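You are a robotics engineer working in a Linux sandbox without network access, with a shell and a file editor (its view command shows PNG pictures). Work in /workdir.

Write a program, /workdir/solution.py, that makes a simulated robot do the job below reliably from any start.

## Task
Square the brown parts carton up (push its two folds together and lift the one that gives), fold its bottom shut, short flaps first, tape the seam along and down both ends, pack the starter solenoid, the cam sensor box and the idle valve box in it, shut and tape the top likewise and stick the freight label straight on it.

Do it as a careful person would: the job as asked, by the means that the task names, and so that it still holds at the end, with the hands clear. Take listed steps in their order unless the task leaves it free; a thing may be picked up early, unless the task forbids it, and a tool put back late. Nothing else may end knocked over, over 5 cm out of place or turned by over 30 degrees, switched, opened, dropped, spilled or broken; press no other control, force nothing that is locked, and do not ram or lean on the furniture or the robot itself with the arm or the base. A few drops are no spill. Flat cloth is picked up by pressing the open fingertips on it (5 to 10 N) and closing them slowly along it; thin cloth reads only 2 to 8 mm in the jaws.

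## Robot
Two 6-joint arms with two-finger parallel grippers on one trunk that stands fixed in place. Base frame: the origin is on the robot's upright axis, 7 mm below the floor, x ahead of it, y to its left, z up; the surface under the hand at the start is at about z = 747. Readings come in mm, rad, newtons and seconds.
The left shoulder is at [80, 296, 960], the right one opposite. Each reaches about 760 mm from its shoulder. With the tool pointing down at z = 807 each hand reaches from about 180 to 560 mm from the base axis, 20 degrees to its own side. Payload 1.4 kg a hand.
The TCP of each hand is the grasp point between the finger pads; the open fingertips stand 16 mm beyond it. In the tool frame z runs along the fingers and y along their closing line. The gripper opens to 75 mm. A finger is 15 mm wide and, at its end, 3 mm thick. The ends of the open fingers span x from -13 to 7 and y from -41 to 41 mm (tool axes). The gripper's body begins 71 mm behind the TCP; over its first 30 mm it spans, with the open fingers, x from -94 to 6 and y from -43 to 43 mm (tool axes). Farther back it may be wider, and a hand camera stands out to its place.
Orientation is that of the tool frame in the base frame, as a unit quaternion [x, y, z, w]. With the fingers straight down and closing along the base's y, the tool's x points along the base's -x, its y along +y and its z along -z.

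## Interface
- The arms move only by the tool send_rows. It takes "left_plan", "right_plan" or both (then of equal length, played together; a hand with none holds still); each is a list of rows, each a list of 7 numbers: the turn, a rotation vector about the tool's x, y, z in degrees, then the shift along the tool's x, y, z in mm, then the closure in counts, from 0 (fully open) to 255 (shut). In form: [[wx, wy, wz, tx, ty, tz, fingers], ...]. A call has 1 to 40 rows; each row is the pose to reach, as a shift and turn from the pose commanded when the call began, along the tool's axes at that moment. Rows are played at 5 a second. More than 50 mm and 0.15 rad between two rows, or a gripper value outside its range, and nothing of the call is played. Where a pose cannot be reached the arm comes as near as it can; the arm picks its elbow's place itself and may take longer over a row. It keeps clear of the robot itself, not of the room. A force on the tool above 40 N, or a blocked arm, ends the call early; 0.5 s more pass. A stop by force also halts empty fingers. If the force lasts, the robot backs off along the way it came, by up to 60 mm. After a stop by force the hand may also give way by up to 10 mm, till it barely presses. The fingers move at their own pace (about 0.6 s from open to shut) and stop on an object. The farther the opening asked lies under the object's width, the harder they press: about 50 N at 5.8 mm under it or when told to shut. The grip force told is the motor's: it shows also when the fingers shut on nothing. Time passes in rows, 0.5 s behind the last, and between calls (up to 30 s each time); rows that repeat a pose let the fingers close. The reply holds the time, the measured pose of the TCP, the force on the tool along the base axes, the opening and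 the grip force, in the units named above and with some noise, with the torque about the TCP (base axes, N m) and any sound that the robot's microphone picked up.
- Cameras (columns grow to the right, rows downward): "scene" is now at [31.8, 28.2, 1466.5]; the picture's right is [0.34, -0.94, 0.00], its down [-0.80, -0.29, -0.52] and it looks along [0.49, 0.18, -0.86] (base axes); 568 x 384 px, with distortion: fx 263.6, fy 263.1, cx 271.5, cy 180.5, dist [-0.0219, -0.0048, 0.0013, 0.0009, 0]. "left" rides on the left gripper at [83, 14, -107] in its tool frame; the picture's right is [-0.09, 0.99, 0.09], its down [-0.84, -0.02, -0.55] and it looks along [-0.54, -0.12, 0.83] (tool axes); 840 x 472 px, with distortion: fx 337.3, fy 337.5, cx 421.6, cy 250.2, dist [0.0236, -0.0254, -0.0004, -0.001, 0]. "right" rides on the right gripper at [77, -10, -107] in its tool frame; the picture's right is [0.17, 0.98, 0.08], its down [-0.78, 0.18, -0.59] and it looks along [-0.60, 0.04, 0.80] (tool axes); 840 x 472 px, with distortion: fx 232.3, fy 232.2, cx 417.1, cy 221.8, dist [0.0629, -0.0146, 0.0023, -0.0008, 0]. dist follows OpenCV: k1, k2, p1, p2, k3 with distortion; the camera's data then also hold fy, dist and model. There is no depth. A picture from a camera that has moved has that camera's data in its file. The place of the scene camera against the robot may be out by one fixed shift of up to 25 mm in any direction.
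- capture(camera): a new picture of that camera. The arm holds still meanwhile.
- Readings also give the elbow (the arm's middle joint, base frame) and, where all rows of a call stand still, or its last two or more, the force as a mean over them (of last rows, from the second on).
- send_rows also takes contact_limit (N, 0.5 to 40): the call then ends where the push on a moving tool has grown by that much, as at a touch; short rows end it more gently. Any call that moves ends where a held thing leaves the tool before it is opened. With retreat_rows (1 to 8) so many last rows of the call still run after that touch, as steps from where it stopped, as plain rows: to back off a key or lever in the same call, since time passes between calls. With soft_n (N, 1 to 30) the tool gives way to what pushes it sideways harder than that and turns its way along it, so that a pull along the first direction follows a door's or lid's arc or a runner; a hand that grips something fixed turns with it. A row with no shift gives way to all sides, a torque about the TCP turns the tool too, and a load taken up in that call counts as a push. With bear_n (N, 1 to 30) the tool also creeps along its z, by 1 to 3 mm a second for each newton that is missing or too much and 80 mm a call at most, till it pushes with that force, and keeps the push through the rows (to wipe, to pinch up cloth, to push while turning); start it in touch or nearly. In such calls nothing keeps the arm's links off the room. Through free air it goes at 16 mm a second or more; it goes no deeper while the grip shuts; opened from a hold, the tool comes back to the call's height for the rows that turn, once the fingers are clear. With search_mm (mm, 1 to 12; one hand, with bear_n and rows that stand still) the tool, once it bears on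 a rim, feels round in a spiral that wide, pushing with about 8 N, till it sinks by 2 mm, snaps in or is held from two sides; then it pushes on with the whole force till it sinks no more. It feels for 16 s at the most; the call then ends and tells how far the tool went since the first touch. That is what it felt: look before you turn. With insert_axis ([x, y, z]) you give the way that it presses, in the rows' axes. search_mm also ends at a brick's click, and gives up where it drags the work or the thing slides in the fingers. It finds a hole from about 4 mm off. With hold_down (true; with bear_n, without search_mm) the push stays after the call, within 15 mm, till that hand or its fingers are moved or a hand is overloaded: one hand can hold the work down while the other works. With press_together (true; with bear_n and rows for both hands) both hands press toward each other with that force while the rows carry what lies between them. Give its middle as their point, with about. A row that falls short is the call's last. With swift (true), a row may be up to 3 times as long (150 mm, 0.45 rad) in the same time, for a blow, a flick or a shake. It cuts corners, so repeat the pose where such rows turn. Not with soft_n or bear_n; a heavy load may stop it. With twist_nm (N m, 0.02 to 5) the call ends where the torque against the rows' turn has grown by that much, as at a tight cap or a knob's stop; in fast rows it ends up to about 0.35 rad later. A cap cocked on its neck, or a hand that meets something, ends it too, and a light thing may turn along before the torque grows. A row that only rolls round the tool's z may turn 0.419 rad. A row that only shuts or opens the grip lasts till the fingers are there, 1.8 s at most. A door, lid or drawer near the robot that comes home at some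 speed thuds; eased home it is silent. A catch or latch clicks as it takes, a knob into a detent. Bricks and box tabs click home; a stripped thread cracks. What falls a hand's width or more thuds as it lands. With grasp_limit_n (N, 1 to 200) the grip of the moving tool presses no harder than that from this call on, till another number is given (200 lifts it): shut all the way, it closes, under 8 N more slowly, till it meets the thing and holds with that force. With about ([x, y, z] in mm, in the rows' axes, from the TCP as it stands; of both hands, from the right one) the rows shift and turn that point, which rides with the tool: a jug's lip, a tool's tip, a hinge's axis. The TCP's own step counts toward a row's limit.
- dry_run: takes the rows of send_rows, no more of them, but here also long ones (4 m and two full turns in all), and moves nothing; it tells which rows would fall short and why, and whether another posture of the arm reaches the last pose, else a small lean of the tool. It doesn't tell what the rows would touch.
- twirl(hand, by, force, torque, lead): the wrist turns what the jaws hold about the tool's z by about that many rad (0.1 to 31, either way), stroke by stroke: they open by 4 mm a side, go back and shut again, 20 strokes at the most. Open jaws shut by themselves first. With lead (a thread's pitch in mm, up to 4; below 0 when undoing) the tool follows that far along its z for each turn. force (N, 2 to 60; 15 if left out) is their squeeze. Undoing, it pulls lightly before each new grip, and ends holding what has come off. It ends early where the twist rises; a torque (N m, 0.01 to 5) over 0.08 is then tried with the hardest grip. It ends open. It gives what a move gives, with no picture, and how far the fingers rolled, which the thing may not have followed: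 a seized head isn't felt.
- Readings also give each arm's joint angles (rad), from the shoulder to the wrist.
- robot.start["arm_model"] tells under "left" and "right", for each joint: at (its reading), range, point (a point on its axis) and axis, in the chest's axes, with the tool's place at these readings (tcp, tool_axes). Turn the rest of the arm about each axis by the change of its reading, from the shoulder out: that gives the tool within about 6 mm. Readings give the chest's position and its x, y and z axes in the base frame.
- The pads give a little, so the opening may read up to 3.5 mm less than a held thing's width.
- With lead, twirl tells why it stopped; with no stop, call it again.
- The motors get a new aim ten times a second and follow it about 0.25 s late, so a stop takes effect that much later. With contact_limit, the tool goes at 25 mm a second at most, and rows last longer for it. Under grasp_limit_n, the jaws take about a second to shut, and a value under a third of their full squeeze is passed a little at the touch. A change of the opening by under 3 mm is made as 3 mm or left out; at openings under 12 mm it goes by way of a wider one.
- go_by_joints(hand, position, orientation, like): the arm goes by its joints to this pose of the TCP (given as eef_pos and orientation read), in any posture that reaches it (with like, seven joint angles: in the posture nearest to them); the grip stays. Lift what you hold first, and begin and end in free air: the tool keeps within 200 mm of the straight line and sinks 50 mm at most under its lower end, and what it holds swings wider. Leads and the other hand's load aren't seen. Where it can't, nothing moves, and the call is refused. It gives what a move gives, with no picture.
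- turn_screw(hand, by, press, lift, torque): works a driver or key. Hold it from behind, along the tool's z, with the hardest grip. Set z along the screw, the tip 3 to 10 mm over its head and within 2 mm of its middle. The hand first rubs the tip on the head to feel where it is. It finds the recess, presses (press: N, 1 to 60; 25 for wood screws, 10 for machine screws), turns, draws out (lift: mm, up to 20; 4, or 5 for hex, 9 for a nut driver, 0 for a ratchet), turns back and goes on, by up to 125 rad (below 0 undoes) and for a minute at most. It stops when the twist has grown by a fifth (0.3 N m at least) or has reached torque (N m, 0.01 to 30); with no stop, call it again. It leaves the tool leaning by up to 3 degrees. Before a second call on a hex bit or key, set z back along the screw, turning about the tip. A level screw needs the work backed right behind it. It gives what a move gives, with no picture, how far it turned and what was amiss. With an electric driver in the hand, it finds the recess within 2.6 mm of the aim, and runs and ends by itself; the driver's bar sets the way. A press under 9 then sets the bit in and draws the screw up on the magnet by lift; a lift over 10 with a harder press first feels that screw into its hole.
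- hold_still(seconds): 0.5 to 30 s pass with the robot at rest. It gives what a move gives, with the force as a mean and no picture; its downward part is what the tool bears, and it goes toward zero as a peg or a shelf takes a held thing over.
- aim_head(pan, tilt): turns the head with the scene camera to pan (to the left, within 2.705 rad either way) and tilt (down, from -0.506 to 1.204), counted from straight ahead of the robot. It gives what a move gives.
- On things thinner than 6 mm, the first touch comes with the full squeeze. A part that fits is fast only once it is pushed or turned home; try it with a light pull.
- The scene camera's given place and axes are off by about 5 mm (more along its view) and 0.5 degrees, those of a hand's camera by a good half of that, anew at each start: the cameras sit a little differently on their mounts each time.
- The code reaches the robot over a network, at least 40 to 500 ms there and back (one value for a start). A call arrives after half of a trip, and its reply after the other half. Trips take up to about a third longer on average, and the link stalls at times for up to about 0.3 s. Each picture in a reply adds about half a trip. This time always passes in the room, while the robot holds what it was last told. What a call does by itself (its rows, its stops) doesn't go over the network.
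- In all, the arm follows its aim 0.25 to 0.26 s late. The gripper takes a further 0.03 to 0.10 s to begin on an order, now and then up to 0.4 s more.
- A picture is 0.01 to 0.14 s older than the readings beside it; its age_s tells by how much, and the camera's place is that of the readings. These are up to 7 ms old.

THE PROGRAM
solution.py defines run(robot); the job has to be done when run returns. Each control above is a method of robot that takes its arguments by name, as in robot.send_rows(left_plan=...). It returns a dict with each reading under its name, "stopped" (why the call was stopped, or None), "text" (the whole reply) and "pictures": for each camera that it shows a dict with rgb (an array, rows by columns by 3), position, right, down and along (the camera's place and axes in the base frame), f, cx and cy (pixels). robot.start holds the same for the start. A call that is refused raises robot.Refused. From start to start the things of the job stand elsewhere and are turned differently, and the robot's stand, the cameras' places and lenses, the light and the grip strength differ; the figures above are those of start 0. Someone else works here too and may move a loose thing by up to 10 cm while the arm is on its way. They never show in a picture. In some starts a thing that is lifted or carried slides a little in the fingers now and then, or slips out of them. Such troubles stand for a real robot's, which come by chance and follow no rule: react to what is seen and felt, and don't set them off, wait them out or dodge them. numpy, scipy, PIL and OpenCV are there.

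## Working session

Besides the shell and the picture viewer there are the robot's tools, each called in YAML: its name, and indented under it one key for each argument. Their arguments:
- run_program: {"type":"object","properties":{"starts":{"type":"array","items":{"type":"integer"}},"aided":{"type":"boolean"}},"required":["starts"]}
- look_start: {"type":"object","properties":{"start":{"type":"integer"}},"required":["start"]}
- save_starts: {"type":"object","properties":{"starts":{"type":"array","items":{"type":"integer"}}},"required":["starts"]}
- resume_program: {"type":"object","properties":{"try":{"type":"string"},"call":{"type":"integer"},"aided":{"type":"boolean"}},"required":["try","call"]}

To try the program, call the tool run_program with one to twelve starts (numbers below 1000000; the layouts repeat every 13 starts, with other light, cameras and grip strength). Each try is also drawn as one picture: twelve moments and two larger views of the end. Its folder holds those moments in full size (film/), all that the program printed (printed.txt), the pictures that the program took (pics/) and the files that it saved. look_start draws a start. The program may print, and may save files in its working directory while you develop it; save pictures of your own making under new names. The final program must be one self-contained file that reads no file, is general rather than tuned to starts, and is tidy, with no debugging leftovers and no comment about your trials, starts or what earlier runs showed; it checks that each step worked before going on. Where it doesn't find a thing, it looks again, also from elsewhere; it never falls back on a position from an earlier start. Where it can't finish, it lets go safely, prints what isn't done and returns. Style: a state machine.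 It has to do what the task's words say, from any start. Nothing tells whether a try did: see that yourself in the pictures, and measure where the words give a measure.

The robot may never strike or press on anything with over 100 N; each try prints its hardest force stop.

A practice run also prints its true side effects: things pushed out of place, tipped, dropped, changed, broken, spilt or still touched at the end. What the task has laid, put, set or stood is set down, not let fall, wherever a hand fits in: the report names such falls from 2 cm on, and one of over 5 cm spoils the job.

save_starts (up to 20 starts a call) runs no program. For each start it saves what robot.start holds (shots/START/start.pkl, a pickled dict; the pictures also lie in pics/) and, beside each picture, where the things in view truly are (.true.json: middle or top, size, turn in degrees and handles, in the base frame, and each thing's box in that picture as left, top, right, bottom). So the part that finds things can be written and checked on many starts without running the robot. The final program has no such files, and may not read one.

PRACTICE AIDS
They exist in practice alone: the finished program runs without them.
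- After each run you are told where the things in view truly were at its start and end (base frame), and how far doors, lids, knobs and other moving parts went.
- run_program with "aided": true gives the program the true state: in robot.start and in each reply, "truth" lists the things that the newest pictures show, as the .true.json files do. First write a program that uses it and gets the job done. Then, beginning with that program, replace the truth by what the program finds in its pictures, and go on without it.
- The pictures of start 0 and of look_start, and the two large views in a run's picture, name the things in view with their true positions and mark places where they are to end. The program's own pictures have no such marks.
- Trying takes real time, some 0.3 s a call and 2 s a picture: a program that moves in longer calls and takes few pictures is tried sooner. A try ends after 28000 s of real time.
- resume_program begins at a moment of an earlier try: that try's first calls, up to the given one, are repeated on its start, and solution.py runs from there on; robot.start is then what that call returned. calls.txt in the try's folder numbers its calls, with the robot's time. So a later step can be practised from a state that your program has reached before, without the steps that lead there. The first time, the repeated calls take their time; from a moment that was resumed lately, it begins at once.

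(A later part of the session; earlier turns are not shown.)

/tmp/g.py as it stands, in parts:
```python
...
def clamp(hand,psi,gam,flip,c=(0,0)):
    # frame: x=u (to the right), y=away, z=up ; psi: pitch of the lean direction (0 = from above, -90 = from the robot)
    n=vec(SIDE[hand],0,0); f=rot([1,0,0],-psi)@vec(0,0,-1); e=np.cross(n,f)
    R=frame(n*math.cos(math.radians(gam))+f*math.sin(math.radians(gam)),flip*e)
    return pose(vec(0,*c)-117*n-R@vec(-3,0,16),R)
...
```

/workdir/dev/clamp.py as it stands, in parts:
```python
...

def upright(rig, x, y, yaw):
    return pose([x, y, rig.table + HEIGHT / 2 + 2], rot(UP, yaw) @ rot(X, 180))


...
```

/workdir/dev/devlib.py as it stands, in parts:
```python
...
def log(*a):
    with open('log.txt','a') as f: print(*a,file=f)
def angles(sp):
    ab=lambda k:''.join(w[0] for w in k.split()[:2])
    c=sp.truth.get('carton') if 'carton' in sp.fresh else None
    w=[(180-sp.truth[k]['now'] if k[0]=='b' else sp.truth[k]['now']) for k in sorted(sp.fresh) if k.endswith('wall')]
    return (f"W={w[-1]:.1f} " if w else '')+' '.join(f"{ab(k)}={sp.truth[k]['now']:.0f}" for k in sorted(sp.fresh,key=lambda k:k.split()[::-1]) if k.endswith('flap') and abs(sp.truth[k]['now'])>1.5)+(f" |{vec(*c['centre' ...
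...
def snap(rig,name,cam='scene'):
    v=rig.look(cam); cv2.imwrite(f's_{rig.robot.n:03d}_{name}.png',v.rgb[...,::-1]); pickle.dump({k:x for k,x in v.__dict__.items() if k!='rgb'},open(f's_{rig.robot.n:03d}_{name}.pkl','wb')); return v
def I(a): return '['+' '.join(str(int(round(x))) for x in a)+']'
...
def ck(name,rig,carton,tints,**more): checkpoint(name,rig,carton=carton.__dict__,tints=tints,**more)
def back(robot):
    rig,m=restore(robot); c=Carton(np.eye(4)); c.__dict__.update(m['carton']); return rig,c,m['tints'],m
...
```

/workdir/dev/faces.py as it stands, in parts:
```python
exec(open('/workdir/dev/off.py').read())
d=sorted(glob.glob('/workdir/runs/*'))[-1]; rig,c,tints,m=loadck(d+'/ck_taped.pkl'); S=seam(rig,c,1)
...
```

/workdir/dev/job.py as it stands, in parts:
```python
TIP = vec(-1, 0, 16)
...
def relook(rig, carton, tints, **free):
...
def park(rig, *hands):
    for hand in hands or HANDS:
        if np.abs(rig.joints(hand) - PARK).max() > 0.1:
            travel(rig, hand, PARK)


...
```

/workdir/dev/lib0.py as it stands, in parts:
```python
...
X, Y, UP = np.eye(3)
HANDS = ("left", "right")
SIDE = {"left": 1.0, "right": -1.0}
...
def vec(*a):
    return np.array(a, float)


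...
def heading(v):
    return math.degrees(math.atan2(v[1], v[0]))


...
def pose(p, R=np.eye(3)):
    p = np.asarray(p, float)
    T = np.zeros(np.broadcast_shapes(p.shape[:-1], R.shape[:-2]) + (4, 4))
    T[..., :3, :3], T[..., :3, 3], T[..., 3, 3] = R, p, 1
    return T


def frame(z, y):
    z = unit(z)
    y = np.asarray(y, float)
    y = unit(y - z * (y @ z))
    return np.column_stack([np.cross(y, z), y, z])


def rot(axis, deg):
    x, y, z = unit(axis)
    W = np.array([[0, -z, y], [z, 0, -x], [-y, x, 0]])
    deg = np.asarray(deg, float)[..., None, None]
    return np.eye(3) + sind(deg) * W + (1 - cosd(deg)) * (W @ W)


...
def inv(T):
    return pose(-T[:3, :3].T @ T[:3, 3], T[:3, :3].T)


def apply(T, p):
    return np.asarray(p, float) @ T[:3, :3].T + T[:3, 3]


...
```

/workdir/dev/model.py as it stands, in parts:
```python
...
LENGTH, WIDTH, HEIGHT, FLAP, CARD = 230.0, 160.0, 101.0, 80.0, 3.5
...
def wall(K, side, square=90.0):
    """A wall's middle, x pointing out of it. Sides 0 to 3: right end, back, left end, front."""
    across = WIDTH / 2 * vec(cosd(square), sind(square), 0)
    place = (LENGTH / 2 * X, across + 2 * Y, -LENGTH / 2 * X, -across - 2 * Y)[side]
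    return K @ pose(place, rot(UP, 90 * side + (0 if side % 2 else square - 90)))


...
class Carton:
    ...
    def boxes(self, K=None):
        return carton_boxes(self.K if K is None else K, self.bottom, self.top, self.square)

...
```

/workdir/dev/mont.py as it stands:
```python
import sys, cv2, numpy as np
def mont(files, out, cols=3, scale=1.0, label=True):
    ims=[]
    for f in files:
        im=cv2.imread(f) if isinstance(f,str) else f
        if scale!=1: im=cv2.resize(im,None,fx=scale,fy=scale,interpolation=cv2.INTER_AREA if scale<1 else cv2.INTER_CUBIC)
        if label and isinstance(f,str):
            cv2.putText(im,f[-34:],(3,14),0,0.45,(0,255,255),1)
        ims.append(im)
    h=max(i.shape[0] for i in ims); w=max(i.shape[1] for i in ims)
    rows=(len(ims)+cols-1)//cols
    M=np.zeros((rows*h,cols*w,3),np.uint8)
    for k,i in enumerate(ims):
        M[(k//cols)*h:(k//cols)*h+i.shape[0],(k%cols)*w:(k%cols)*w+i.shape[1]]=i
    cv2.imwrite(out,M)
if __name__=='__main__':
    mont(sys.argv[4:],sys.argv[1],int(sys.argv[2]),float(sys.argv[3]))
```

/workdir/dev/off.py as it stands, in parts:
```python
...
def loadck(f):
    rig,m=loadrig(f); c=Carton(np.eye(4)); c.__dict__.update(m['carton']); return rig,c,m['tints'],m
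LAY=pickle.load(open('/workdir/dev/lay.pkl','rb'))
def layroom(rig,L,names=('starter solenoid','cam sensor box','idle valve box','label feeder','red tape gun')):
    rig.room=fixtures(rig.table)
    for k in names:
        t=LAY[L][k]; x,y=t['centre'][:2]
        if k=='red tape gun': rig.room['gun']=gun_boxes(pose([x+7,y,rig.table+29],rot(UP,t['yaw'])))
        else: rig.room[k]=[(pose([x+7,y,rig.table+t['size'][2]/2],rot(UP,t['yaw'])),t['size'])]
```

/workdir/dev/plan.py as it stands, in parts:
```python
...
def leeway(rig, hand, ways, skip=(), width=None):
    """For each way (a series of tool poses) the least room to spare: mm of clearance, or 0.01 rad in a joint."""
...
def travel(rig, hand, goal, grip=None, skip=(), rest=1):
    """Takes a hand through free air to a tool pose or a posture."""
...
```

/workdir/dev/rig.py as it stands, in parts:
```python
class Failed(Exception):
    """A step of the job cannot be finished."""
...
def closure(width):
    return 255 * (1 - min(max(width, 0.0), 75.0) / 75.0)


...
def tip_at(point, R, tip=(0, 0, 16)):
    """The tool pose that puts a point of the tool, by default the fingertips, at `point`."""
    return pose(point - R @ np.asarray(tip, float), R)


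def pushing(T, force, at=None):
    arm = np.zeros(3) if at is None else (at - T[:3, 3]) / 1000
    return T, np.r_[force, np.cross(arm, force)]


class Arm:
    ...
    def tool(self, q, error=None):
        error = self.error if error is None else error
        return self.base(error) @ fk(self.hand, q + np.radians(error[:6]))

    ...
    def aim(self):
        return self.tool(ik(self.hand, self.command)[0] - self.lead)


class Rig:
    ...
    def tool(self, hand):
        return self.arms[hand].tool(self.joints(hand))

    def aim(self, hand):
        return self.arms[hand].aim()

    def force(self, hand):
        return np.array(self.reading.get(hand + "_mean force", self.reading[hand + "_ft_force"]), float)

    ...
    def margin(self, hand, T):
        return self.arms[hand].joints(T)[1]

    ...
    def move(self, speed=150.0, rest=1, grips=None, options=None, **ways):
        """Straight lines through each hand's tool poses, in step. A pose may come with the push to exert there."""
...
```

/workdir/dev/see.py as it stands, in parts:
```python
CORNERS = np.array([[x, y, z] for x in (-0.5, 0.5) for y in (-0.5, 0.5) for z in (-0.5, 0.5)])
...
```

```bash
cd /workdir; python3 - <<'EOF'
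s=open('dev/clamp.py').read()
i=s.index('def upright')
new='''def clamp_ways(rig, Ks):
    """Tool poses that hold the carton's long walls between both hands' fingertips along the poses Ks, and their room.

    The fingers slant only about their closing line, so that the pads touch the card."""
    R = np.array([rot(X, round_) @ rot(Y, slant) @ frame(-X, Y) for round_ in range(0, 360, 10)
                  for slant in (-36, -28, -20, 20, 28, 36)])
    ways, room = {}, 30.0
    for hand in HANDS:
        side = 1 if SIDE[hand] * Ks[0][1, 1] > 0 else 3
        faces = np.array([wall(K, side) @ pose([CARD / 2, 0, -22]) for K in Ks])
        faces = np.concatenate([faces[:1] @ pose(18 * X), faces, faces[-1:] @ pose(18 * X)])
        options = faces[None] @ tip_at(np.zeros(3), R, TIP)[:, None]
        spare = leeway(rig, hand, options, ("carton", "arm"), CLAMP_OPENING)
        ways[hand], room = options[np.argmax(spare)], min(room, spare.max())
    return ways, room


def rolled(rig, carton, angle, x, y, yaw):
    """The poses by which the carton is raised, rolled about its cross axis and set down with that axis at yaw + 90."""
    corners = np.concatenate([apply(T, CORNERS * size) for T, size in carton.boxes(np.eye(4))])
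    axis, Ks = carton.K[:3, 1] * np.sign(carton.K[1, 1]), []
    for share, lift in zip((0, 0, 0.2, 0.4, 0.6, 0.8, 1, 1), (0, 14, 14, 14, 14, 14, 14, 0)):
        R = rot(UP, share * (yaw + 90 - heading(axis))) @ rot(axis, share * angle) @ carton.K[:3, :3]
        place = carton.K[:2, 3] + share * (vec(x, y) - carton.K[:2, 3])
        Ks.append(pose([*place, rig.table + lift - (corners @ R[2]).min()], R))
    return Ks


def roll_over(rig, carton, Ks, force=7.0):
    """Takes the carton between the fingertips and leads it through the poses Ks."""
    ways, room = clamp_ways(rig, Ks); log('roll', room, *[w[0, :3, 2] for w in ways.values()])
    if room <= 0:
        raise Failed("the hands cannot take the carton between them")
    for hand in HANDS:
        travel(rig, hand, ways[hand][0], closure(CLAMP_OPENING), rest=0)
    keys = {h: [pushing(T, -force * SIDE[h] * np.sign(K[1, 1]) * K[:3, 1] + 0.8 * (0 < k < len(Ks) - 1) * UP, apply(T, TIP))
                for k, (T, K) in enumerate(zip(ways[h][1:], Ks))] for h in HANDS}

    def rep(tag):
        snap(rig, 'cl')
        log(tag, *[I(apply(rig.tool(h), TIP) - apply(rig.aim(h), TIP)) + I(rig.force(h)) for h in HANDS], angles(rig.robot))
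    rig.move(speed=70, **{h: [ways[h][1], keys[h][0]] for h in HANDS}); rep('squeezed')
    for a, b in ((1, 2), (2, 5), (5, 7), (7, 8)):
        rig.move(speed=120, **{h: keys[h][a:b] for h in HANDS}); rep(b)
    rig.move(speed=50, **{h: list(ways[h][-2:]) for h in HANDS})
    carton.K = Ks[-1]
    rig.room["carton"] = carton.boxes()
    park(rig)


'''
open('dev/clamp.py','w').write('CLAMP_OPENING = 20.0\n\n\n'+new+s[i:])
s=open('dev/off.py').read().replace("    for k in names:\n","    for k in names:\n        if k not in LAY[L]: continue\n"); open('dev/off.py','w').write(s)
EOF
cat > /tmp/t1.py <<'EOF'
exec(open('/workdir/dev/off.py').read())
os.chdir('/tmp')
rig,c,tints,m=loadck('/workdir/runs/056_start8/ck_taped.pkl'); c.square=90
print({L:[k[:6] for k in ('starter solenoid','cam sensor box','idle valve box','label feeder','red tape gun') if k not in LAY[L]] for L in range(13)})
for x,y,yaw in ((400,-150,0),(360,-150,0),(380,-200,0),(400,-160,-15),(400,-200,-15),(400,-200,-25)):
  for a in (90,-90):
    out=[]
    for L in (8,9,7,12,2):
        layroom(rig,L); c.K=pose([x,y,rig.table+130.5],rot(UP,180+yaw))
        K1=rolled(rig,c,a,x,y,yaw); r1=clamp_ways(rig,K1)[1]; c.K=K1[-1]
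        out.append((round(r1),round(clamp_ways(rig,rolled(rig,c,a,x,y,yaw))[1]),round(clamp_ways(rig,rolled(rig,c,a,355,-112,0))[1])))
    print(x,y,yaw,a,out)
EOF
python3 /tmp/t1.py
```

```text
{0: ['red ta'], 1: ['red ta'], 2: ['label '], 3: ['red ta'], 4: ['label ', 'red ta'], 5: ['red ta'], 6: ['label ', 'red ta'], 7: ['label ', 'red ta'], 8: [], 9: ['red ta'], 10: ['red ta'], 11: ['label ', 'red ta'], 12: ['red ta']}
400 -150 0 90 [(18, 11, 17), (18, 14, 14), (18, 9, 19), (18, 21, 28), (18, 21, 28)]
400 -150 0 -90 [(22, 7, 5), (22, 7, 5), (22, 7, 5), (22, 7, 5), (22, 5, 5)]
360 -150 0 90 [(20, 14, 16), (20, 14, 12), (20, 17, 17), (20, 18, 27), (20, 18, 27)]
360 -150 0 -90 [(22, 15, 13), (22, 15, 13), (22, 15, 13), (22, 15, 13), (22, 10, 13)]
380 -200 0 90 [(7, 1, 16), (7, 7, 14), (7, 10, 19), (7, 10, 27), (7, 0, 12)]
380 -200 0 -90 [(9, 0, -5), (9, 4, -5), (9, 7, -5), (9, 7, -5), (9, 0, -5)]
400 -160 -15 90 [(26, 9, 14), (20, 8, 16), (28, 6, 17), (28, 11, 17), (24, 9, 17)]
400 -160 -15 -90 [(26, 16, 2), (18, 0, -5), (21, 0, -5), (25, 5, -5), (25, 18, 2)]
400 -200 -15 90 [(9, -3, 19), (16, 13, 16), (24, 13, 19), (24, 14, 28), (6, -3, 12)]
400 -200 -15 -90 [(17, -2, 0), (19, 0, 0), (21, 4, 0), (26, 15, 0), (14, -2, 0)]
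400 -200 -25 90 [(18, 4, 12), (17, 11, 12), (21, 9, 12), (27, 12, 12), (13, 1, 12)]
400 -200 -25 -90 [(16, -3, -29), (12, -3, -29), (11, -3, -29), (17, -3, -29), (11, -2, -29)]
```

```bash
cd /workdir; cat > dev/e34.py <<'EOF'
def main(robot):
    rig,c,tints,m=back(robot)
    roll_over(rig,c,rolled(rig,c,90,390,-150,0)); relook(rig,c,tints)
    roll_over(rig,c,rolled(rig,c,90,355,-112,0)); relook(rig,c,tints); ck('up',rig,c,tints,**{k:m[k] for k in 'ABG'})
EOF
./b dev/e34.py runs/057_start8/ck_dragged.pkl | grep -E "call|roll|Err|Fail"
```

```text
call 240
fake: roll 17.708757044751188 [ 0.4 -0.9 -0.4] [ 0.6  0.7 -0.2]
roll 14.745985003464373 [ 0.5 -0.8 -0.3] [ 0.6  0.8 -0.1]
```

resume_program:
  try: "057_start8"
  call: 240
  aided: true

```text
start 8: the program ran to its end; ended at 578 s after 32 calls; force stops 0; side effects: none; picture: runs/058_start8/film.png
truly, at the start (base frame, mm): brown parts carton middle [378.0, -123.0, 734.0], turned -96.0 degrees; starter solenoid middle [320.0, 281.0, 756.0], turned 68.0 degrees; brown parts carton inside top [334.0, -118.0, 816.0], turned -96.0 degrees; cam sensor box middle [309.0, 148.0, 752.0], turned 46.0 degrees; idle valve box middle [412.0, 137.0, 757.0], turned 110.0 degrees; freight label middle [549.0, 137.0, 808.0], turned -69.0 degrees; brown parts carton left wall middle [382.0, -88.0, 741.0], turned to 2.0 degrees (shut 90.0, open 0.0); brown parts carton front bottom flap middle [287.0, -113.0, 734.0], turned to 0.0 degrees (shut 90.0, open 0.0); brown parts carton left bottom flap middle [295.0, -79.0, 741.0], turned to 0.0 degrees (shut 90.0, open 0.0); brown parts carton back wall middle [362.0, -282.0, 744.0], turned to 178.0 degrees (shut 90.0, open 0.0); brown parts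 carton front top flap middle [469.0, -132.0, 734.0], turned to 0.0 degrees (shut 90.0, open 0.0); brown parts carton left top flap middle [469.0, -97.0, 741.0], turned to 0.0 degrees (shut 90.0, open 0.0); brown parts carton back bottom flap middle [271.0, -272.0, 744.0], turned to 0.0 degrees (shut 90.0, open 0.0); brown parts carton back top flap middle [453.0, -291.0, 744.0], turned to 0.0 degrees (shut 90.0, open 0.0); label feeder middle [574.0, 146.0, 770.0], turned -69.0 degrees; red tape gun middle [470.0, -464.0, 761.0], turned -20.0 degrees
truly, at the end (base frame, mm): brown parts carton middle [368.0, -27.0, 864.0], turned -180.0 degrees; starter solenoid middle [320.0, 281.0, 756.0], turned 68.0 degrees; brown parts carton inside top [368.0, -109.0, 909.0], turned -180.0 degrees; cam sensor box middle [309.0, 148.0, 752.0], turned 46.0 degrees; idle valve box middle [412.0, 138.0, 757.0], turned 109.0 degrees; freight label middle [549.0, 137.0, 808.0], turned -69.0 degrees; red tape gun middle [438.0, -470.0, 761.0], turned 46.0 degrees
truly, parts that move: brown parts carton left wall turns from 90 (shut) to 0 (open) degrees: 2 at the start, 2 to 89.9 on the way, 89.9 at the end; brown parts carton front bottom flap turns from 90 (shut) to 0 (open) degrees: 0 at the start, 0 to 90.3 on the way, 90.2 at the end; brown parts carton left bottom flap turns from 90 (shut) to 0 (open) degrees: 0 at the start, 0 to 90 on the way, 89.9 at the end; brown parts carton back wall turns from 90 (shut) to 0 (open) degrees: 178 at the start, 90.1 to 178 on the way, 90.1 at the end; brown parts carton front top flap turns from 90 (shut) to 0 (open) degrees: 0 at the start, 0 to 3 on the way, 1 at the end; brown parts carton left top flap turns from 90 (shut) to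 0 (open) degrees: 0 at the start, 0 to 1.1 on the way, 1 at the end; brown parts carton back bottom flap turns from 90 (shut) to 0 (open) degrees: 0 at the start, 0 to 90.3 on the way, 90.2 at the end; brown parts carton back top flap turns from 90 (shut) to 0 (open) degrees: 0 at the start, -1.5 to 7.7 on the way, -0.4 at the end
```

```bash
cd /workdir; ./last 4 0.66
```

```text
/workdir/runs/058_start8
roll 17.708757044751188 [ 0.4 -0.9 -0.4] [ 0.6  0.7 -0.2]
squeezed [0 3 0][0 9 0] [0 -1 1][-1 -8 0] W=89.9 bb=90 fb=90 lb=90 rb=90 |[401 -66 864] y173 t90
2 [2 3 0][1 9 0] [1 -1 1][-1 -8 -2] W=89.9 bb=90 fb=90 rb=90 |[403 -66 876] y173 t89
5 [2 3 1][0 8 0] [2 -1 5][-1 -8 0] W=89.9 bb=90 fb=90 lb=90 rb=90 |[387 -66 864] y176 t90
7 [-2 8 -1][-1 11 0] [7 3 41][-1 -12 10] W=89.9 bb=90 fb=90 rb=90 ft=2 |[381 -61 864] y179 t90
8 [-1 10 -4][0 12 0] [7 6 54][-2 -14 15] W=89.9 bb=90 fb=90 rb=90 ft=3 |[381 -59 864] y179 t90
seen [414 -144 851] 154 moved [24 6 0] 90 [90 90 90 90] [0 0 0 0] 0.45  |[381 -60 864] y179 t90
roll 17.843865584652622 [ 0.5 -0.8 -0.3] [ 0.6  0.8 -0.1]
squeezed [0 2 3][-2 9 0] [2 -3 1][1 -8 -1] W=89.9 bb=90 fb=90 rb=90 |[384 -60 864] y180 t90
2 [1 2 3][-1 8 0] [3 -3 0][2 -7 -3] W=89.9 bb=90 fb=90 rb=90 |[384 -60 875] y180 t89
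5 [0 3 0][-1 9 0] [4 -1 5][0 -9 1] W=89.9 bb=90 fb=90 rb=90 |[368 -39 864] y-180 t90
7 [-1 3 0][1 8 0] [3 -2 3][-1 -9 1] W=89.9 bb=90 fb=90 rb=90 |[368 -27 864] y180 t90
8 [-1 3 2][-3 8 0] [1 -2 2][0 -7 1] W=89.9 bb=90 fb=90 lb=90 rb=90 |[368 -27 864] y180 t90
seen [381 -111 787] 0 moved [26 1 0] 90 [90 90 90 90] [0 0 0 0] 0.64  |[368 -27 864] y-180 t90
checkpoint up 272
```

View /tmp/m.jpg

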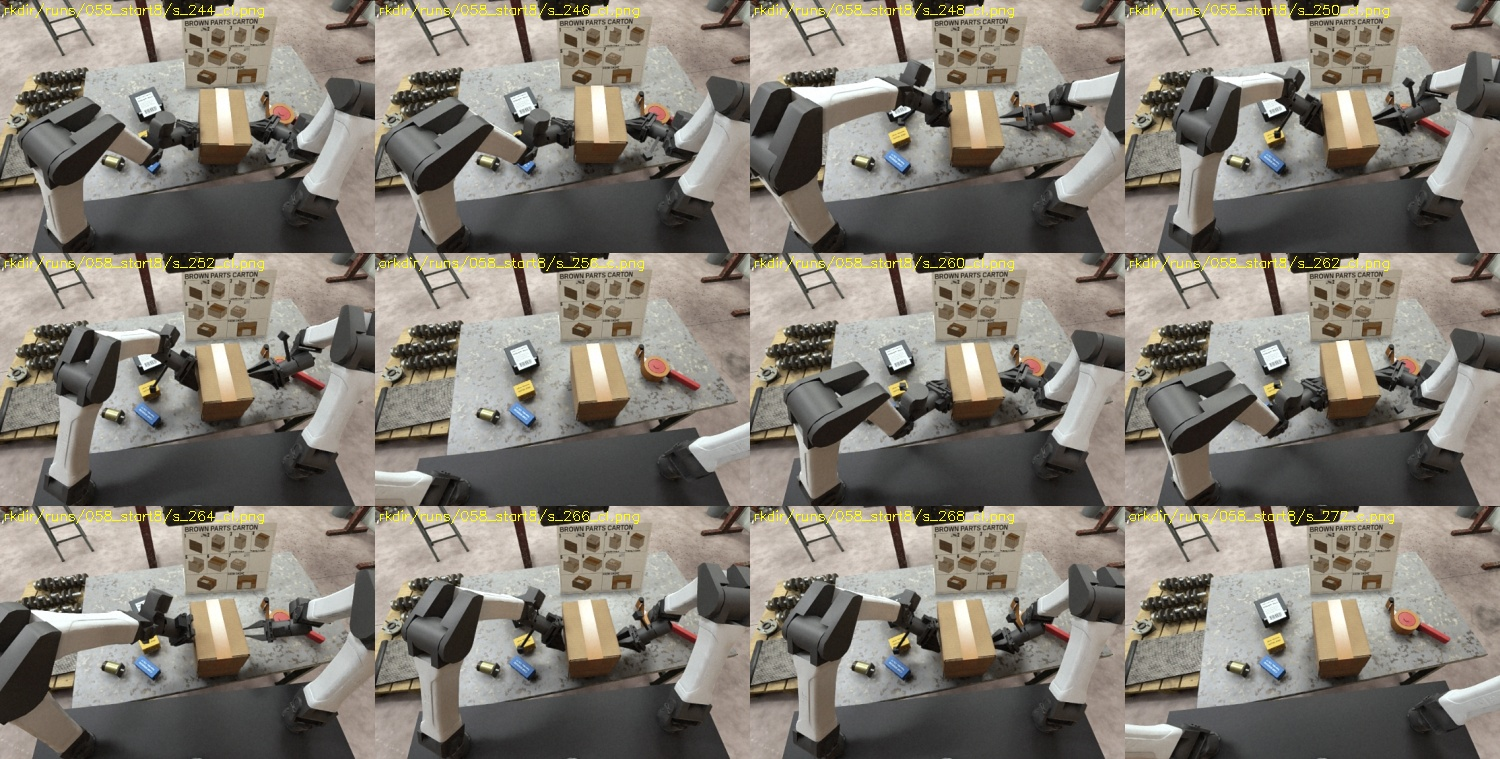

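```bash
cd /workdir; cat > dev/e35.py <<'EOF'
def main(robot):
    rig,c,tints,m=back(robot)
    ways,_=clamp_ways(rig,rolled(rig,c,90,390,-150,0))
    W={h:wall(c.K,1 if SIDE[h]*c.K[1,1]>0 else 3)@pose([2,0,25]) for h in HANDS}
    log('used x.n',[round(ways[h][0][:3,0]@W[h][:3,0],2) for h in HANDS])
    for sl,op,tw in ((-34,20,0),(-34,0,0),(-20,0,0),(-20,20,0),(20,0,0),(20,20,0),(34,0,0),(34,20,0),(25,0,12),(25,40,12)):
        T={}
        for h in HANDS:
            R=np.array([rot(X,r)@rot(UP,tw)@rot(Y,sl)@frame(-X,Y) for r in range(0,360,10)]); o=W[h]@tip_at(np.zeros(3),R,TIP)
            sp=leeway(rig,h,np.stack([o,pose(-40*UP)@o],1),('carton','arm'),op); T[h]=o[np.argmax(sp)]
        off={h:pose(18*W[h][:3,0])@T[h] for h in HANDS}
        for h in HANDS: travel(rig,h,off[h],closure(op),rest=0)
        k=lambda h,d:pushing(T[h],-8*W[h][:3,0]-d*UP,apply(T[h],TIP))
        rig.move(speed=70,**{h:[T[h],k(h,0)] for h in HANDS}); out=[]
        for d in (2,4,6,6):
            rig.move(speed=60,rest=8,**{h:k(h,d) for h in HANDS}); out.append(I([(apply(rig.tool(h),TIP)-apply(T[h],TIP))[2] for h in HANDS]))
        log(round(T['left'][:3,0]@W['left'][:3,0],2),op,tw,*out,'Fz',[round(rig.force(h)[2],1) for h in HANDS],'depth',[round(apply(inv(W[h])@rig.tool(h),TIP)[0],1) for h in HANDS])
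        rig.move(speed=70,**{h:[k(h,0),T[h],off[h]] for h in HANDS})
EOF
./b dev/e35.py runs/057_start8/ck_dragged.pkl | grep -E "call|Err|Fail"
```

```text
call 240
```

resume_program:
  try: "057_start8"
  call: 240
  aided: true

```text
start 8: the program ran to its end; ended at 707 s after 80 calls; force stops 0; side effects: the hand isn't clear of wj carton; picture: runs/059_start8/film.png
truly, at the start (base frame, mm): brown parts carton middle [378.0, -123.0, 734.0], turned -96.0 degrees; starter solenoid middle [320.0, 281.0, 756.0], turned 68.0 degrees; brown parts carton inside top [334.0, -118.0, 816.0], turned -96.0 degrees; cam sensor box middle [309.0, 148.0, 752.0], turned 46.0 degrees; idle valve box middle [412.0, 137.0, 757.0], turned 110.0 degrees; freight label middle [549.0, 137.0, 808.0], turned -69.0 degrees; brown parts carton left wall middle [382.0, -88.0, 741.0], turned to 2.0 degrees (shut 90.0, open 0.0); brown parts carton front bottom flap middle [287.0, -113.0, 734.0], turned to 0.0 degrees (shut 90.0, open 0.0); brown parts carton left bottom flap middle [295.0, -79.0, 741.0], turned to 0.0 degrees (shut 90.0, open 0.0); brown parts carton back wall middle [362.0, -282.0, 744.0], turned to 178.0 degrees (shut 90.0, open 0.0); brown parts carton front top flap middle [469.0, -132.0, 734.0], turned to 0.0 degrees (shut 90.0, open 0.0); brown parts carton left top flap middle [469.0, -97.0, 741.0], turned to 0.0 degrees (shut 90.0, open 0.0); brown parts carton back bottom flap middle [271.0, -272.0, 744.0], turned to 0.0 degrees (shut 90.0, open 0.0); brown parts carton back top flap middle [453.0, -291.0, 744.0], turned to 0.0 degrees (shut 90.0, open 0.0); label feeder middle [574.0, 146.0, 770.0], turned -69.0 degrees;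 red tape gun middle [470.0, -464.0, 761.0], turned -20.0 degrees
truly, at the end (base frame, mm): brown parts carton middle [446.0, -81.0, 864.0], turned 161.0 degrees; starter solenoid middle [320.0, 281.0, 756.0], turned 68.0 degrees; brown parts carton inside top [419.0, -158.0, 909.0], turned 161.0 degrees; cam sensor box middle [309.0, 148.0, 752.0], turned 46.0 degrees; idle valve box middle [412.0, 138.0, 757.0], turned 109.0 degrees; freight label middle [549.0, 137.0, 808.0], turned -69.0 degrees; brown parts carton back wall middle [392.0, -236.0, 864.0], turned to 90.2 degrees (shut 90.0, open 0.0); brown parts carton back bottom flap middle [406.0, -197.0, 915.0], turned to 90.0 degrees (shut 90.0, open 0.0); brown parts carton front bottom flap middle [433.0, -120.0, 915.0], turned to 90.0 degrees (shut 90.0, open 0.0); brown parts carton right bottom flap middle [347.0, -134.0, 911.0], turned to 89.7 degrees (shut 90.0, open 0.0); brown parts carton right wall middle [309.0, -120.0, 864.0], turned to 89.8 degrees (shut 90.0, open 0.0); brown parts carton back top flap middle [392.0, -235.0, 773.0], turned to 0.7 degrees (shut 90.0, open 0.0); brown parts carton right top flap middle [309.0, -120.0, 777.0], turned to -0.0 degrees (shut 90.0, open 0.0); brown parts carton left wall middle [530.0, -197.0, 864.0], turned to 89.8 degrees (shut 90.0, open 0.0); brown parts carton left top flap middle [529.0, -197.0, 777.0], turned to 1.1 degrees (shut 90.0, open 0.0); red tape gun middle [438.0, -470.0, 761.0], turned 46.0 degrees
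truly, parts that move: brown parts carton left wall turns from 90 (shut) to 0 (open) degrees: 2 at the start, 2 to 89.8 on the way, 89.8 at the end; brown parts carton front bottom flap turns from 90 (shut) to 0 (open) degrees: 0 at the start, 0 to 90.3 on the way, 90 at the end; brown parts carton left bottom flap turns from 90 (shut) to 0 (open) degrees: 0 at the start, 0 to 0 on the way, 0 at the end; brown parts carton back wall turns from 90 (shut) to 0 (open) degrees: 178 at the start, 90.1 to 178 on the way, 90.2 at the end; brown parts carton front top flap turns from 90 (shut) to 0 (open) degrees: 0 at the start, -1.4 to 0 on the way, -0.2 at the end; brown parts carton left top flap turns from 90 (shut) to 0 (open) degrees: 0 at the start, 0 to 1.1 on the way, 1.1 at the end; brown parts carton back bottom flap turns from 90 (shut) to 0 (open) degrees: 0 at the start, 0 to 90.3 on the way, 90 at the end; brown parts carton back top flap turns from 90 (shut) to 0 (open) degrees: 0 at the start, 0 to 1.7 on the way, 0.7 at the end
```

```bash
cd /workdir; ./last | sed 's/np.float64//g'
```

```text
/workdir/runs/059_start8
used x.n [(0.59), (-0.59)]
-0.56 20 0 [0 -8] [0 -15] [-5 -22] [-5 -22] Fz [(4.2), (0.1)] depth [(1.6), (5.2)]
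-0.56 0 0 [1 -7] [0 -15] [-6 -24] [-29 -24] Fz [(1.0), (-0.0)] depth [(2.6), (3.7)]
-0.34 0 0 [1 -7] [1 -18] [-2 -28] [-2 -28] Fz [(5.1), (0.2)] depth [(1.0), (2.8)]
-0.34 20 0 [2 -7] [1 -16] [1 -28] [1 -28] Fz [(5.1), (-0.2)] depth [(1.5), (2.9)]
0.34 0 0 [1 -3] [0 -10] [-11 -15] [-11 -15] Fz [(3.3), (0.1)] depth [(-0.8), (2.0)]
0.34 20 0 [2 -5] [2 -10] [-10 -16] [-10 -16] Fz [(3.8), (-0.2)] depth [(-0.2), (1.5)]
0.56 0 0 [-7 -3] [-18 -8] [-25 -14] [-25 -14] Fz [(0.3), (0.1)] depth [(3.4), (-0.0)]
0.56 20 0 [-7 -4] [-16 -8] [-24 -13] [-24 -13] Fz [(0.2), (0.4)] depth [(3.4), (-0.3)]
0.41 0 12 [-13 -4] [-24 -8] [-38 -12] [-38 -12] Fz [(0.0), (0.0)] depth [(1.9), (-2.8)]
0.41 40 12 [-5 -6] [-20 -9] [-39 -14] [-39 -14] Fz [(-0.0), (0.4)] depth [(10.6), (-1.3)]
```

```bash
cd /workdir; cat > dev/e35.py <<'EOF'
def main(robot):
    rig,c,tints,m=back(robot)
    for sl,op,tw in ((25,70,20),(25,70,10),(-25,70,15),(-20,0,-9),(-20,0,-6),(-20,0,-3),(-20,0,0),(-20,0,3),(-20,0,6),(-20,0,9)):
        T={}; P={}; W={h:wall(c.K,1 if SIDE[h]*c.K[1,1]>0 else 3)@pose([2,0,5]) for h in HANDS}
        for h in HANDS:
            opts=[(rot(Y,-tw)@frame(-X,f*UP)@rot(Y,sl),TIP-f*op/2*Y) for f in (1,-1)]
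            o=np.array([W[h]@tip_at(np.zeros(3),R,p) for R,p in opts])
            sp=leeway(rig,h,np.stack([o,pose(-20*UP)@o],1),('carton','arm'),op); T[h]=o[np.argmax(sp)]; P[h]=opts[np.argmax(sp)][1]
        off={h:pose(18*W[h][:3,0])@T[h] for h in HANDS}
        for h in HANDS: travel(rig,h,off[h],closure(op),rest=0)
        k=lambda h,d:pushing(T[h],-8*W[h][:3,0]-d*UP,apply(T[h],P[h]))
        rig.move(speed=70,**{h:[T[h],k(h,0)] for h in HANDS}); out=[]
        for d in (2,4):
            rig.move(speed=60,rest=6,**{h:k(h,d) for h in HANDS}); out.append(I([(apply(rig.tool(h),P[h])-apply(T[h],P[h]))[2] for h in HANDS]))
        log(sl,op,tw,*[I(100*W[h][:3,0]@rig.tool(h)[:3,:3]) for h in HANDS],*out,'Fz',vec(*[rig.force(h)[2] for h in HANDS]),'depth',vec(*[apply(inv(W[h])@rig.tool(h),P[h])[0] for h in HANDS]))
        if tw==20: snap(rig,'a','right'); snap(rig,'a','left')
        rig.move(speed=70,**{h:[k(h,0),T[h],pose(40*W[h][:3,0])@T[h]] for h in HANDS})
        if tw in (15,-3,3): park(rig); relook(rig,c,tints)
EOF
./b dev/e35.py runs/057_start8/ck_dragged.pkl | grep -E "call|Err|Fail"; head -3 /tmp/fake/log.txt
```

```text
call 240
fake: travel:raise Failed(f"a pose is out of the {hand} hand's reach") < main:for h in HANDS: travel(rig,h,off[h],closure(op),rest=0) Failed("a pose is out of the right hand's reach") 6.0 s
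travel:raise Failed(f"a pose is out of the {hand} hand's reach") < main:for h in HANDS: travel(rig,h,off[h],closure(op),rest=0) Failed("a pose is out of the right hand's reach")
```

```bash
cd /workdir; python3 - <<'EOF'
s=open('dev/e35.py').read()
s=s.replace("((25,70,20),(25,70,10),(-25,70,15),(-20,0,-9),(-20,0,-6),(-20,0,-3),(-20,0,0),(-20,0,3),(-20,0,6),(-20,0,9))","((32,70,20),(32,70,10),(32,70,15),(32,0,-7),(32,0,-5),(32,0,-3),(32,0,0),(32,0,3),(32,0,6),(32,0,9))").replace("rot(Y,sl),TIP-f*op/2*Y) for f in (1,-1)]","rot(Y,g*sl),TIP-f*op/2*Y) for f in (1,-1) for g in (1,-1)]")
open('dev/e35.py','w').write(s)
EOF
./b dev/e35.py runs/057_start8/ck_dragged.pkl | grep -E "call|Err|Fail"; head -2 /tmp/fake/log.txt
```

```text
call 240
travel:raise Failed(f"a pose is out of the {hand} hand's reach") < main:for h in HANDS: travel(rig,h,off[h],closure(op),rest=0) Failed("a pose is out of the left hand's reach") 48.8 s
32 70 20 [-50 34 -80] [-50 -34 -80] [0 0] [0 0] Fz [0. 0.] depth [ 0. -0.]
32 70 10 [-52 17 -84] [-52 -17 -84] [0 0] [0 0] Fz [0. 0.] depth [-0. -0.]
```

```bash
cd /workdir; python3 - <<'EOF'
s=open('dev/e35.py').read()
s=s.replace("        off={h:pose(18","        if min(rig.margin(h,pose(e*W[h][:3,0])@T[h]) for h in HANDS for e in (0,40))<0: log('skip',tw); continue\n        off={h:pose(18")
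s=s.replace("(rot(Y,-tw)@frame(-X,f*UP)@rot(Y,g*sl),TIP-f*op/2*Y) for f in (1,-1) for g in (1,-1)]","(rot(X,r)@rot(Y,-tw)@frame(-X,f*UP)@rot(Y,g*sl),TIP-f*op/2*Y) for f in (1,-1) for g in (1,-1) for r in ((0,) if op else (-30,30))]")
open('dev/e35.py','w').write(s)
EOF
./b dev/e35.py runs/057_start8/ck_dragged.pkl | grep -E "call|Err|Fail"; grep skip /tmp/fake/log.txt
```

```text
call 240
```

resume_program:
  try: "057_start8"
  call: 240
  aided: true

```text
start 8: the program ran to its end; ended at 688 s after 71 calls; force stops 0; side effects: none; picture: runs/060_start8/film.png
truly, at the start (base frame, mm): brown parts carton middle [378.0, -123.0, 734.0], turned -96.0 degrees; starter solenoid middle [320.0, 281.0, 756.0], turned 68.0 degrees; brown parts carton inside top [334.0, -118.0, 816.0], turned -96.0 degrees; cam sensor box middle [309.0, 148.0, 752.0], turned 46.0 degrees; idle valve box middle [412.0, 137.0, 757.0], turned 110.0 degrees; freight label middle [549.0, 137.0, 808.0], turned -69.0 degrees; brown parts carton left wall middle [382.0, -88.0, 741.0], turned to 2.0 degrees (shut 90.0, open 0.0); brown parts carton front bottom flap middle [287.0, -113.0, 734.0], turned to 0.0 degrees (shut 90.0, open 0.0); brown parts carton left bottom flap middle [295.0, -79.0, 741.0], turned to 0.0 degrees (shut 90.0, open 0.0); brown parts carton back wall middle [362.0, -282.0, 744.0], turned to 178.0 degrees (shut 90.0, open 0.0); brown parts carton front top flap middle [469.0, -132.0, 734.0], turned to 0.0 degrees (shut 90.0, open 0.0); brown parts carton left top flap middle [469.0, -97.0, 741.0], turned to 0.0 degrees (shut 90.0, open 0.0); brown parts carton back bottom flap middle [271.0, -272.0, 744.0], turned to 0.0 degrees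 (shut 90.0, open 0.0); brown parts carton back top flap middle [453.0, -291.0, 744.0], turned to 0.0 degrees (shut 90.0, open 0.0); label feeder middle [574.0, 146.0, 770.0], turned -69.0 degrees; red tape gun middle [470.0, -464.0, 761.0], turned -20.0 degrees
truly, at the end (base frame, mm): brown parts carton middle [424.0, -64.0, 864.0], turned 169.0 degrees; starter solenoid middle [320.0, 281.0, 756.0], turned 68.0 degrees; brown parts carton inside top [409.0, -144.0, 909.0], turned 169.0 degrees; cam sensor box middle [309.0, 148.0, 752.0], turned 46.0 degrees; idle valve box middle [412.0, 138.0, 757.0], turned 109.0 degrees; freight label middle [549.0, 137.0, 808.0], turned -69.0 degrees; brown parts carton back wall middle [393.0, -225.0, 864.0], turned to 90.2 degrees (shut 90.0, open 0.0); brown parts carton front bottom flap middle [417.0, -104.0, 915.0], turned to 90.1 degrees (shut 90.0, open 0.0); brown parts carton back bottom flap middle [401.0, -185.0, 915.0], turned to 90.1 degrees (shut 90.0, open 0.0); brown parts carton front top flap middle [424.0, -64.0, 773.0], turned to 0.4 degrees (shut 90.0, open 0.0); brown parts carton back top flap middle [394.0, -224.0, 773.0], turned to 0.6 degrees (shut 90.0, open 0.0); brown parts carton right bottom flap middle [334.0, -130.0, 911.0], turned to 89.8 degrees (shut 90.0, open 0.0); brown parts carton right wall middle [294.0, -122.0, 864.0], turned to 89.8 degrees (shut 90.0, open 0.0); brown parts carton right top flap middle [294.0, -122.0, 777.0], turned to -0.0 degrees (shut 90.0, open 0.0); red tape gun middle [438.0, -470.0, 761.0], turned 46.0 degrees; label feeder middle [574.0, 146.0, 770.0], turned -69.0 degrees
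truly, parts that move: brown parts carton left wall turns from 90 (shut) to 0 (open) degrees: 2 at the start, 2 to 2 on the way, 2 at the end; brown parts carton front bottom flap turns from 90 (shut) to 0 (open) degrees: 0 at the start, 0 to 90.3 on the way, 90.1 at the end; brown parts carton left bottom flap turns from 90 (shut) to 0 (open) degrees: 0 at the start, 0 to 0 on the way, 0 at the end; brown parts carton back wall turns from 90 (shut) to 0 (open) degrees: 178 at the start, 90.1 to 178 on the way, 90.2 at the end; brown parts carton front top flap turns from 90 (shut) to 0 (open) degrees: 0 at the start, 0 to 0.5 on the way, 0.4 at the end; brown parts carton left top flap turns from 90 (shut) to 0 (open) degrees: 0 at the start, 0 to 0 on the way, 0 at the end; brown parts carton back bottom flap turns from 90 (shut) to 0 (open) degrees: 0 at the start, 0 to 90.3 on the way, 90.1 at the end; brown parts carton back top flap turns from 90 (shut) to 0 (open) degrees: 0 at the start, 0 to 1.5 on the way, 0.6 at the end
```

```bash
cd /workdir; ./last | cut -c1-110
```

```text
/workdir/runs/060_start8
32 70 20 [-49 37 -79] [-50 -34 -79] [0 0] [-14 0] Fz [2.5 4.6] depth [ 3.2 -0.1]
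32 70 10 [-52 17 -84] [-53 -18 -83] [2 1] [1 1] Fz [5.2 4.8] depth [2.3 2.4]
32 70 15 [-51 26 -82] [-52 -26 -81] [1 1] [0 1] Fz [4.9 3.7] depth [1.7 2.1]
seen [413 -151 865] 173 moved [12 0 0] 90 [90 90 90 90] [0 0 0 0] 0.69  |[408 -69 864] y174 t90
32 0 -7 [53 12 -84] [-53 12 -84] [3 1] [2 1] Fz [4.7 4.7] depth [1.8 1.6]
32 0 -5 [53 9 -84] [-53 9 -84] [4 1] [3 0] Fz [4.6 4.5] depth [1.5 1.8]
32 0 -3 [53 6 -85] [-53 6 -84] [3 2] [2 2] Fz [6.  4.6] depth [1.4 1.7]
seen [422 -151 865] 171 moved [9 1 0] 90 [90 90 90 90] [0 0 0 0] 0.74  |[419 -68 864] y172 t90
32 0 0 [53 0 -85] [-53 1 -85] [3 3] [2 3] Fz [5.7 5.1] depth [1.3 1.8]
32 0 3 [54 -11 -84] [-55 -7 -83] [-15 -5] [-37 -12] Fz [ 0.1 -0.1] depth [ 3.6 -1.7]
seen [425 -148 865] 170 moved [3 3 0] 90 [90 90 90 90] [0 0 0 0] 0.78  |[424 -65 864] y170 t90
32 0 6 [54 -15 -83] [-54 -12 -83] [-17 -5] [-38 -12] Fz [-0.4  0.8] depth [ 1.9 -0.5]
32 0 9 [-55 18 -81] [-55 -18 -82] [-10 -7] [-23 -13] Fz [0.6 0.3] depth [4.4 1.5]
```

```bash
cd /workdir; python3 - <<'EOF'
s=open('dev/clamp.py').read()
i=s.index('def rolled')
new='''CLAMP_OPENING = 68.0


def clamp_ways(rig, Ks):
    """Tool poses that hold the carton's long walls between both hands along the poses Ks, and the room they leave.

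    Each hand is astride an upper edge, so that it is the lower finger's pad that presses on the wall."""
    upward = np.round(Ks[0][2, :3])
    point = np.where(upward, upward * (vec(LENGTH, WIDTH, HEIGHT) / 2 - CLAMP_OPENING + 7), [0, 0, -28])
    tools = np.array([tip_at(np.zeros(3), rot(Y, -11) @ frame(-X, face * UP) @ rot(Y, slant), TIP - face * CLAMP_OPENING / 2 * Y)
                      for face in (1, -1) for slant in range(-36, 37, 4)])
    ways, room = {}, 30.0
    for hand in HANDS:
        out = SIDE[hand] * np.sign(Ks[0][1, 1]) * Y
        faces = np.array(Ks) @ pose(point + (WIDTH / 2 + CARD) * out, frame(upward, np.cross(upward, out)))
        faces = np.concatenate([faces[:1] @ pose([22, 0, 6]), faces, faces[-1:] @ pose([22, 0, 6])])
        options = faces[None] @ tools[:, None]
        spare = leeway(rig, hand, options, ("carton", "arm"), CLAMP_OPENING)
        ways[hand], room = options[np.argmax(spare)], min(room, spare.max())
    return ways, room


'''
open('dev/clamp.py','w').write(new+s[i:])
EOF
cat > /tmp/t1.py <<'EOF'
exec(open('/workdir/dev/off.py').read())
os.chdir('/tmp')
rig,c,tints,m=loadck('/workdir/runs/056_start8/ck_taped.pkl'); c.square=90
for x,y,yaw in ((400,-150,-7),(360,-150,0),(360,-120,0),(380,-170,-12),(400,-130,-5)):
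    out=[]; a=90
    for L in (8,9,7,12):
        layroom(rig,L); c.K=pose([x,y,rig.table+130.5],rot(UP,180+yaw))
        K1=rolled(rig,c,a,370,-140,-5); r1=clamp_ways(rig,K1)[1]; c.K=K1[-1]
        out.append((round(r1),*[round(clamp_ways(rig,rolled(rig,c,a,*g))[1]) for g in ((355,-112,0),(350,-135,-5))]))
    print(x,y,yaw,a,out)
EOF
python3 /tmp/t1.py
```

```text
400 -150 -7 90 [(29, 15, 14), (22, 0, 0), (28, 20, 15), (29, 19, 19)]
360 -150 0 90 [(20, 15, 14), (19, 0, 0), (20, 20, 15), (20, 19, 19)]
360 -120 0 90 [(25, 15, 14), (16, 0, 0), (21, 20, 15), (25, 19, 19)]
380 -170 -12 90 [(23, 15, 14), (21, 0, 0), (23, 20, 15), (23, 19, 19)]
400 -130 -5 90 [(29, 15, 14), (21, 0, 0), (28, 20, 15), (29, 19, 19)]
```

```bash
cd /workdir; cat > dev/e34.py <<'EOF'
def main(robot):
    rig,c,tints,m=back(robot)
    roll_over(rig,c,rolled(rig,c,90,370,-140,-5)); relook(rig,c,tints)
    if 'carton' in rig.robot.fresh and rig.robot.truth['carton']['centre'][2]>860: return
    ck('end',rig,c,tints,**{k:m[k] for k in 'ABG'})
    roll_over(rig,c,rolled(rig,c,90,355,-112,0)); relook(rig,c,tints); ck('up',rig,c,tints,**{k:m[k] for k in 'ABG'})
EOF
./b dev/e34.py runs/057_start8/ck_dragged.pkl | grep -E "call|roll|Err|Fail"
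```

```text
call 240
fake: roll 29.37077563664088 [ 0.5 -0.9 -0.2] [ 0.7  0.7 -0.2]
roll 14.802013401133074 [ 0.5 -0.8 -0.2] [ 0.6  0.8 -0.2]
```

resume_program:
  try: "057_start8"
  call: 240
  aided: true

```text
start 8: the program ran to its end; ended at 543 s after 16 calls; force stops 0; side effects: none; picture: runs/061_start8/film.png
truly, at the start (base frame, mm): brown parts carton middle [378.0, -123.0, 734.0], turned -96.0 degrees; starter solenoid middle [320.0, 281.0, 756.0], turned 68.0 degrees; brown parts carton inside top [334.0, -118.0, 816.0], turned -96.0 degrees; cam sensor box middle [309.0, 148.0, 752.0], turned 46.0 degrees; idle valve box middle [412.0, 137.0, 757.0], turned 110.0 degrees; freight label middle [549.0, 137.0, 808.0], turned -69.0 degrees; brown parts carton left wall middle [382.0, -88.0, 741.0], turned to 2.0 degrees (shut 90.0, open 0.0); brown parts carton front bottom flap middle [287.0, -113.0, 734.0], turned to 0.0 degrees (shut 90.0, open 0.0); brown parts carton left bottom flap middle [295.0, -79.0, 741.0], turned to 0.0 degrees (shut 90.0, open 0.0); brown parts carton back wall middle [362.0, -282.0, 744.0], turned to 178.0 degrees (shut 90.0, open 0.0); brown parts carton front top flap middle [469.0, -132.0, 734.0], turned to 0.0 degrees (shut 90.0, open 0.0); brown parts carton left top flap middle [469.0, -97.0, 741.0], turned to 0.0 degrees (shut 90.0, open 0.0); brown parts carton back bottom flap middle [271.0, -272.0, 744.0], turned to 0.0 degrees (shut 90.0, open 0.0); brown parts carton back top flap middle [453.0, -291.0, 744.0], turned to 0.0 degrees (shut 90.0, open 0.0); label feeder middle [574.0, 146.0, 770.0], turned -69.0 degrees; red tape gun middle [470.0, -464.0, 761.0], turned -20.0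 degrees
truly, at the end (base frame, mm): brown parts carton middle [363.0, -54.0, 864.0], turned 176.0 degrees; starter solenoid middle [320.0, 281.0, 756.0], turned 68.0 degrees; brown parts carton inside top [358.0, -135.0, 909.0], turned 176.0 degrees; cam sensor box middle [309.0, 148.0, 752.0], turned 46.0 degrees; idle valve box middle [412.0, 138.0, 757.0], turned 109.0 degrees; freight label middle [549.0, 137.0, 808.0], turned -69.0 degrees; red tape gun middle [438.0, -470.0, 761.0], turned 46.0 degrees
truly, parts that move: brown parts carton left wall turns from 90 (shut) to 0 (open) degrees: 2 at the start, 2 to 89.9 on the way, 89.9 at the end; brown parts carton front bottom flap turns from 90 (shut) to 0 (open) degrees: 0 at the start, 0 to 90.3 on the way, 90.3 at the end; brown parts carton left bottom flap turns from 90 (shut) to 0 (open) degrees: 0 at the start, 0 to 90 on the way, 90 at the end; brown parts carton back wall turns from 90 (shut) to 0 (open) degrees: 178 at the start, 90.1 to 178 on the way, 90.1 at the end; brown parts carton front top flap turns from 90 (shut) to 0 (open) degrees: 0 at the start, 0 to 4.1 on the way, 4.1 at the end; brown parts carton left top flap turns from 90 (shut) to 0 (open) degrees: 0 at the start, 0 to 0 on the way, 0 at the end; brown parts carton back bottom flap turns from 90 (shut) to 0 (open) degrees: 0 at the start, 0 to 90.3 on the way, 90.2 at the end; brown parts carton back top flap turns from 90 (shut) to 0 (open) degrees: 0 at the start, -3.7 to 1.5 on the way, -0.2 at the end
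```

```bash
cd /workdir; ./last 4 0.55 | sed 's/W=89.. //; s/[bflr]b=90 //g'
```

```text
/workdir/runs/061_start8
roll 29.37077563664088 [ 0.5 -0.9 -0.2] [ 0.7  0.7 -0.2]
squeezed [1 3 1][-1 10 2] [1 -2 1][-1 -10 0] |[401 -67 864] y174 t90
2 [1 3 -8][1 7 -2] [2 -1 3][0 -8 -2] |[400 -65 868] y175 t86
5 [-4 2 -4][-1 8 0] [4 -3 1][0 -7 0] |[360 -60 864] y177 t90
7 [13 1 55][-2 15 9] [22 -4 47][-3 -15 13] bt=-3 |[361 -53 864] y176 t90
8 [15 3 69][1 18 12] [23 -2 60][-5 -17 16] bt=-4 |[363 -51 864] y176 t90
seen [393 -139 851] 160 moved [23 1 0] 90 [90 90 90 90] [0 0 0 0] 0.5  |[363 -54 864] y176 t90
```

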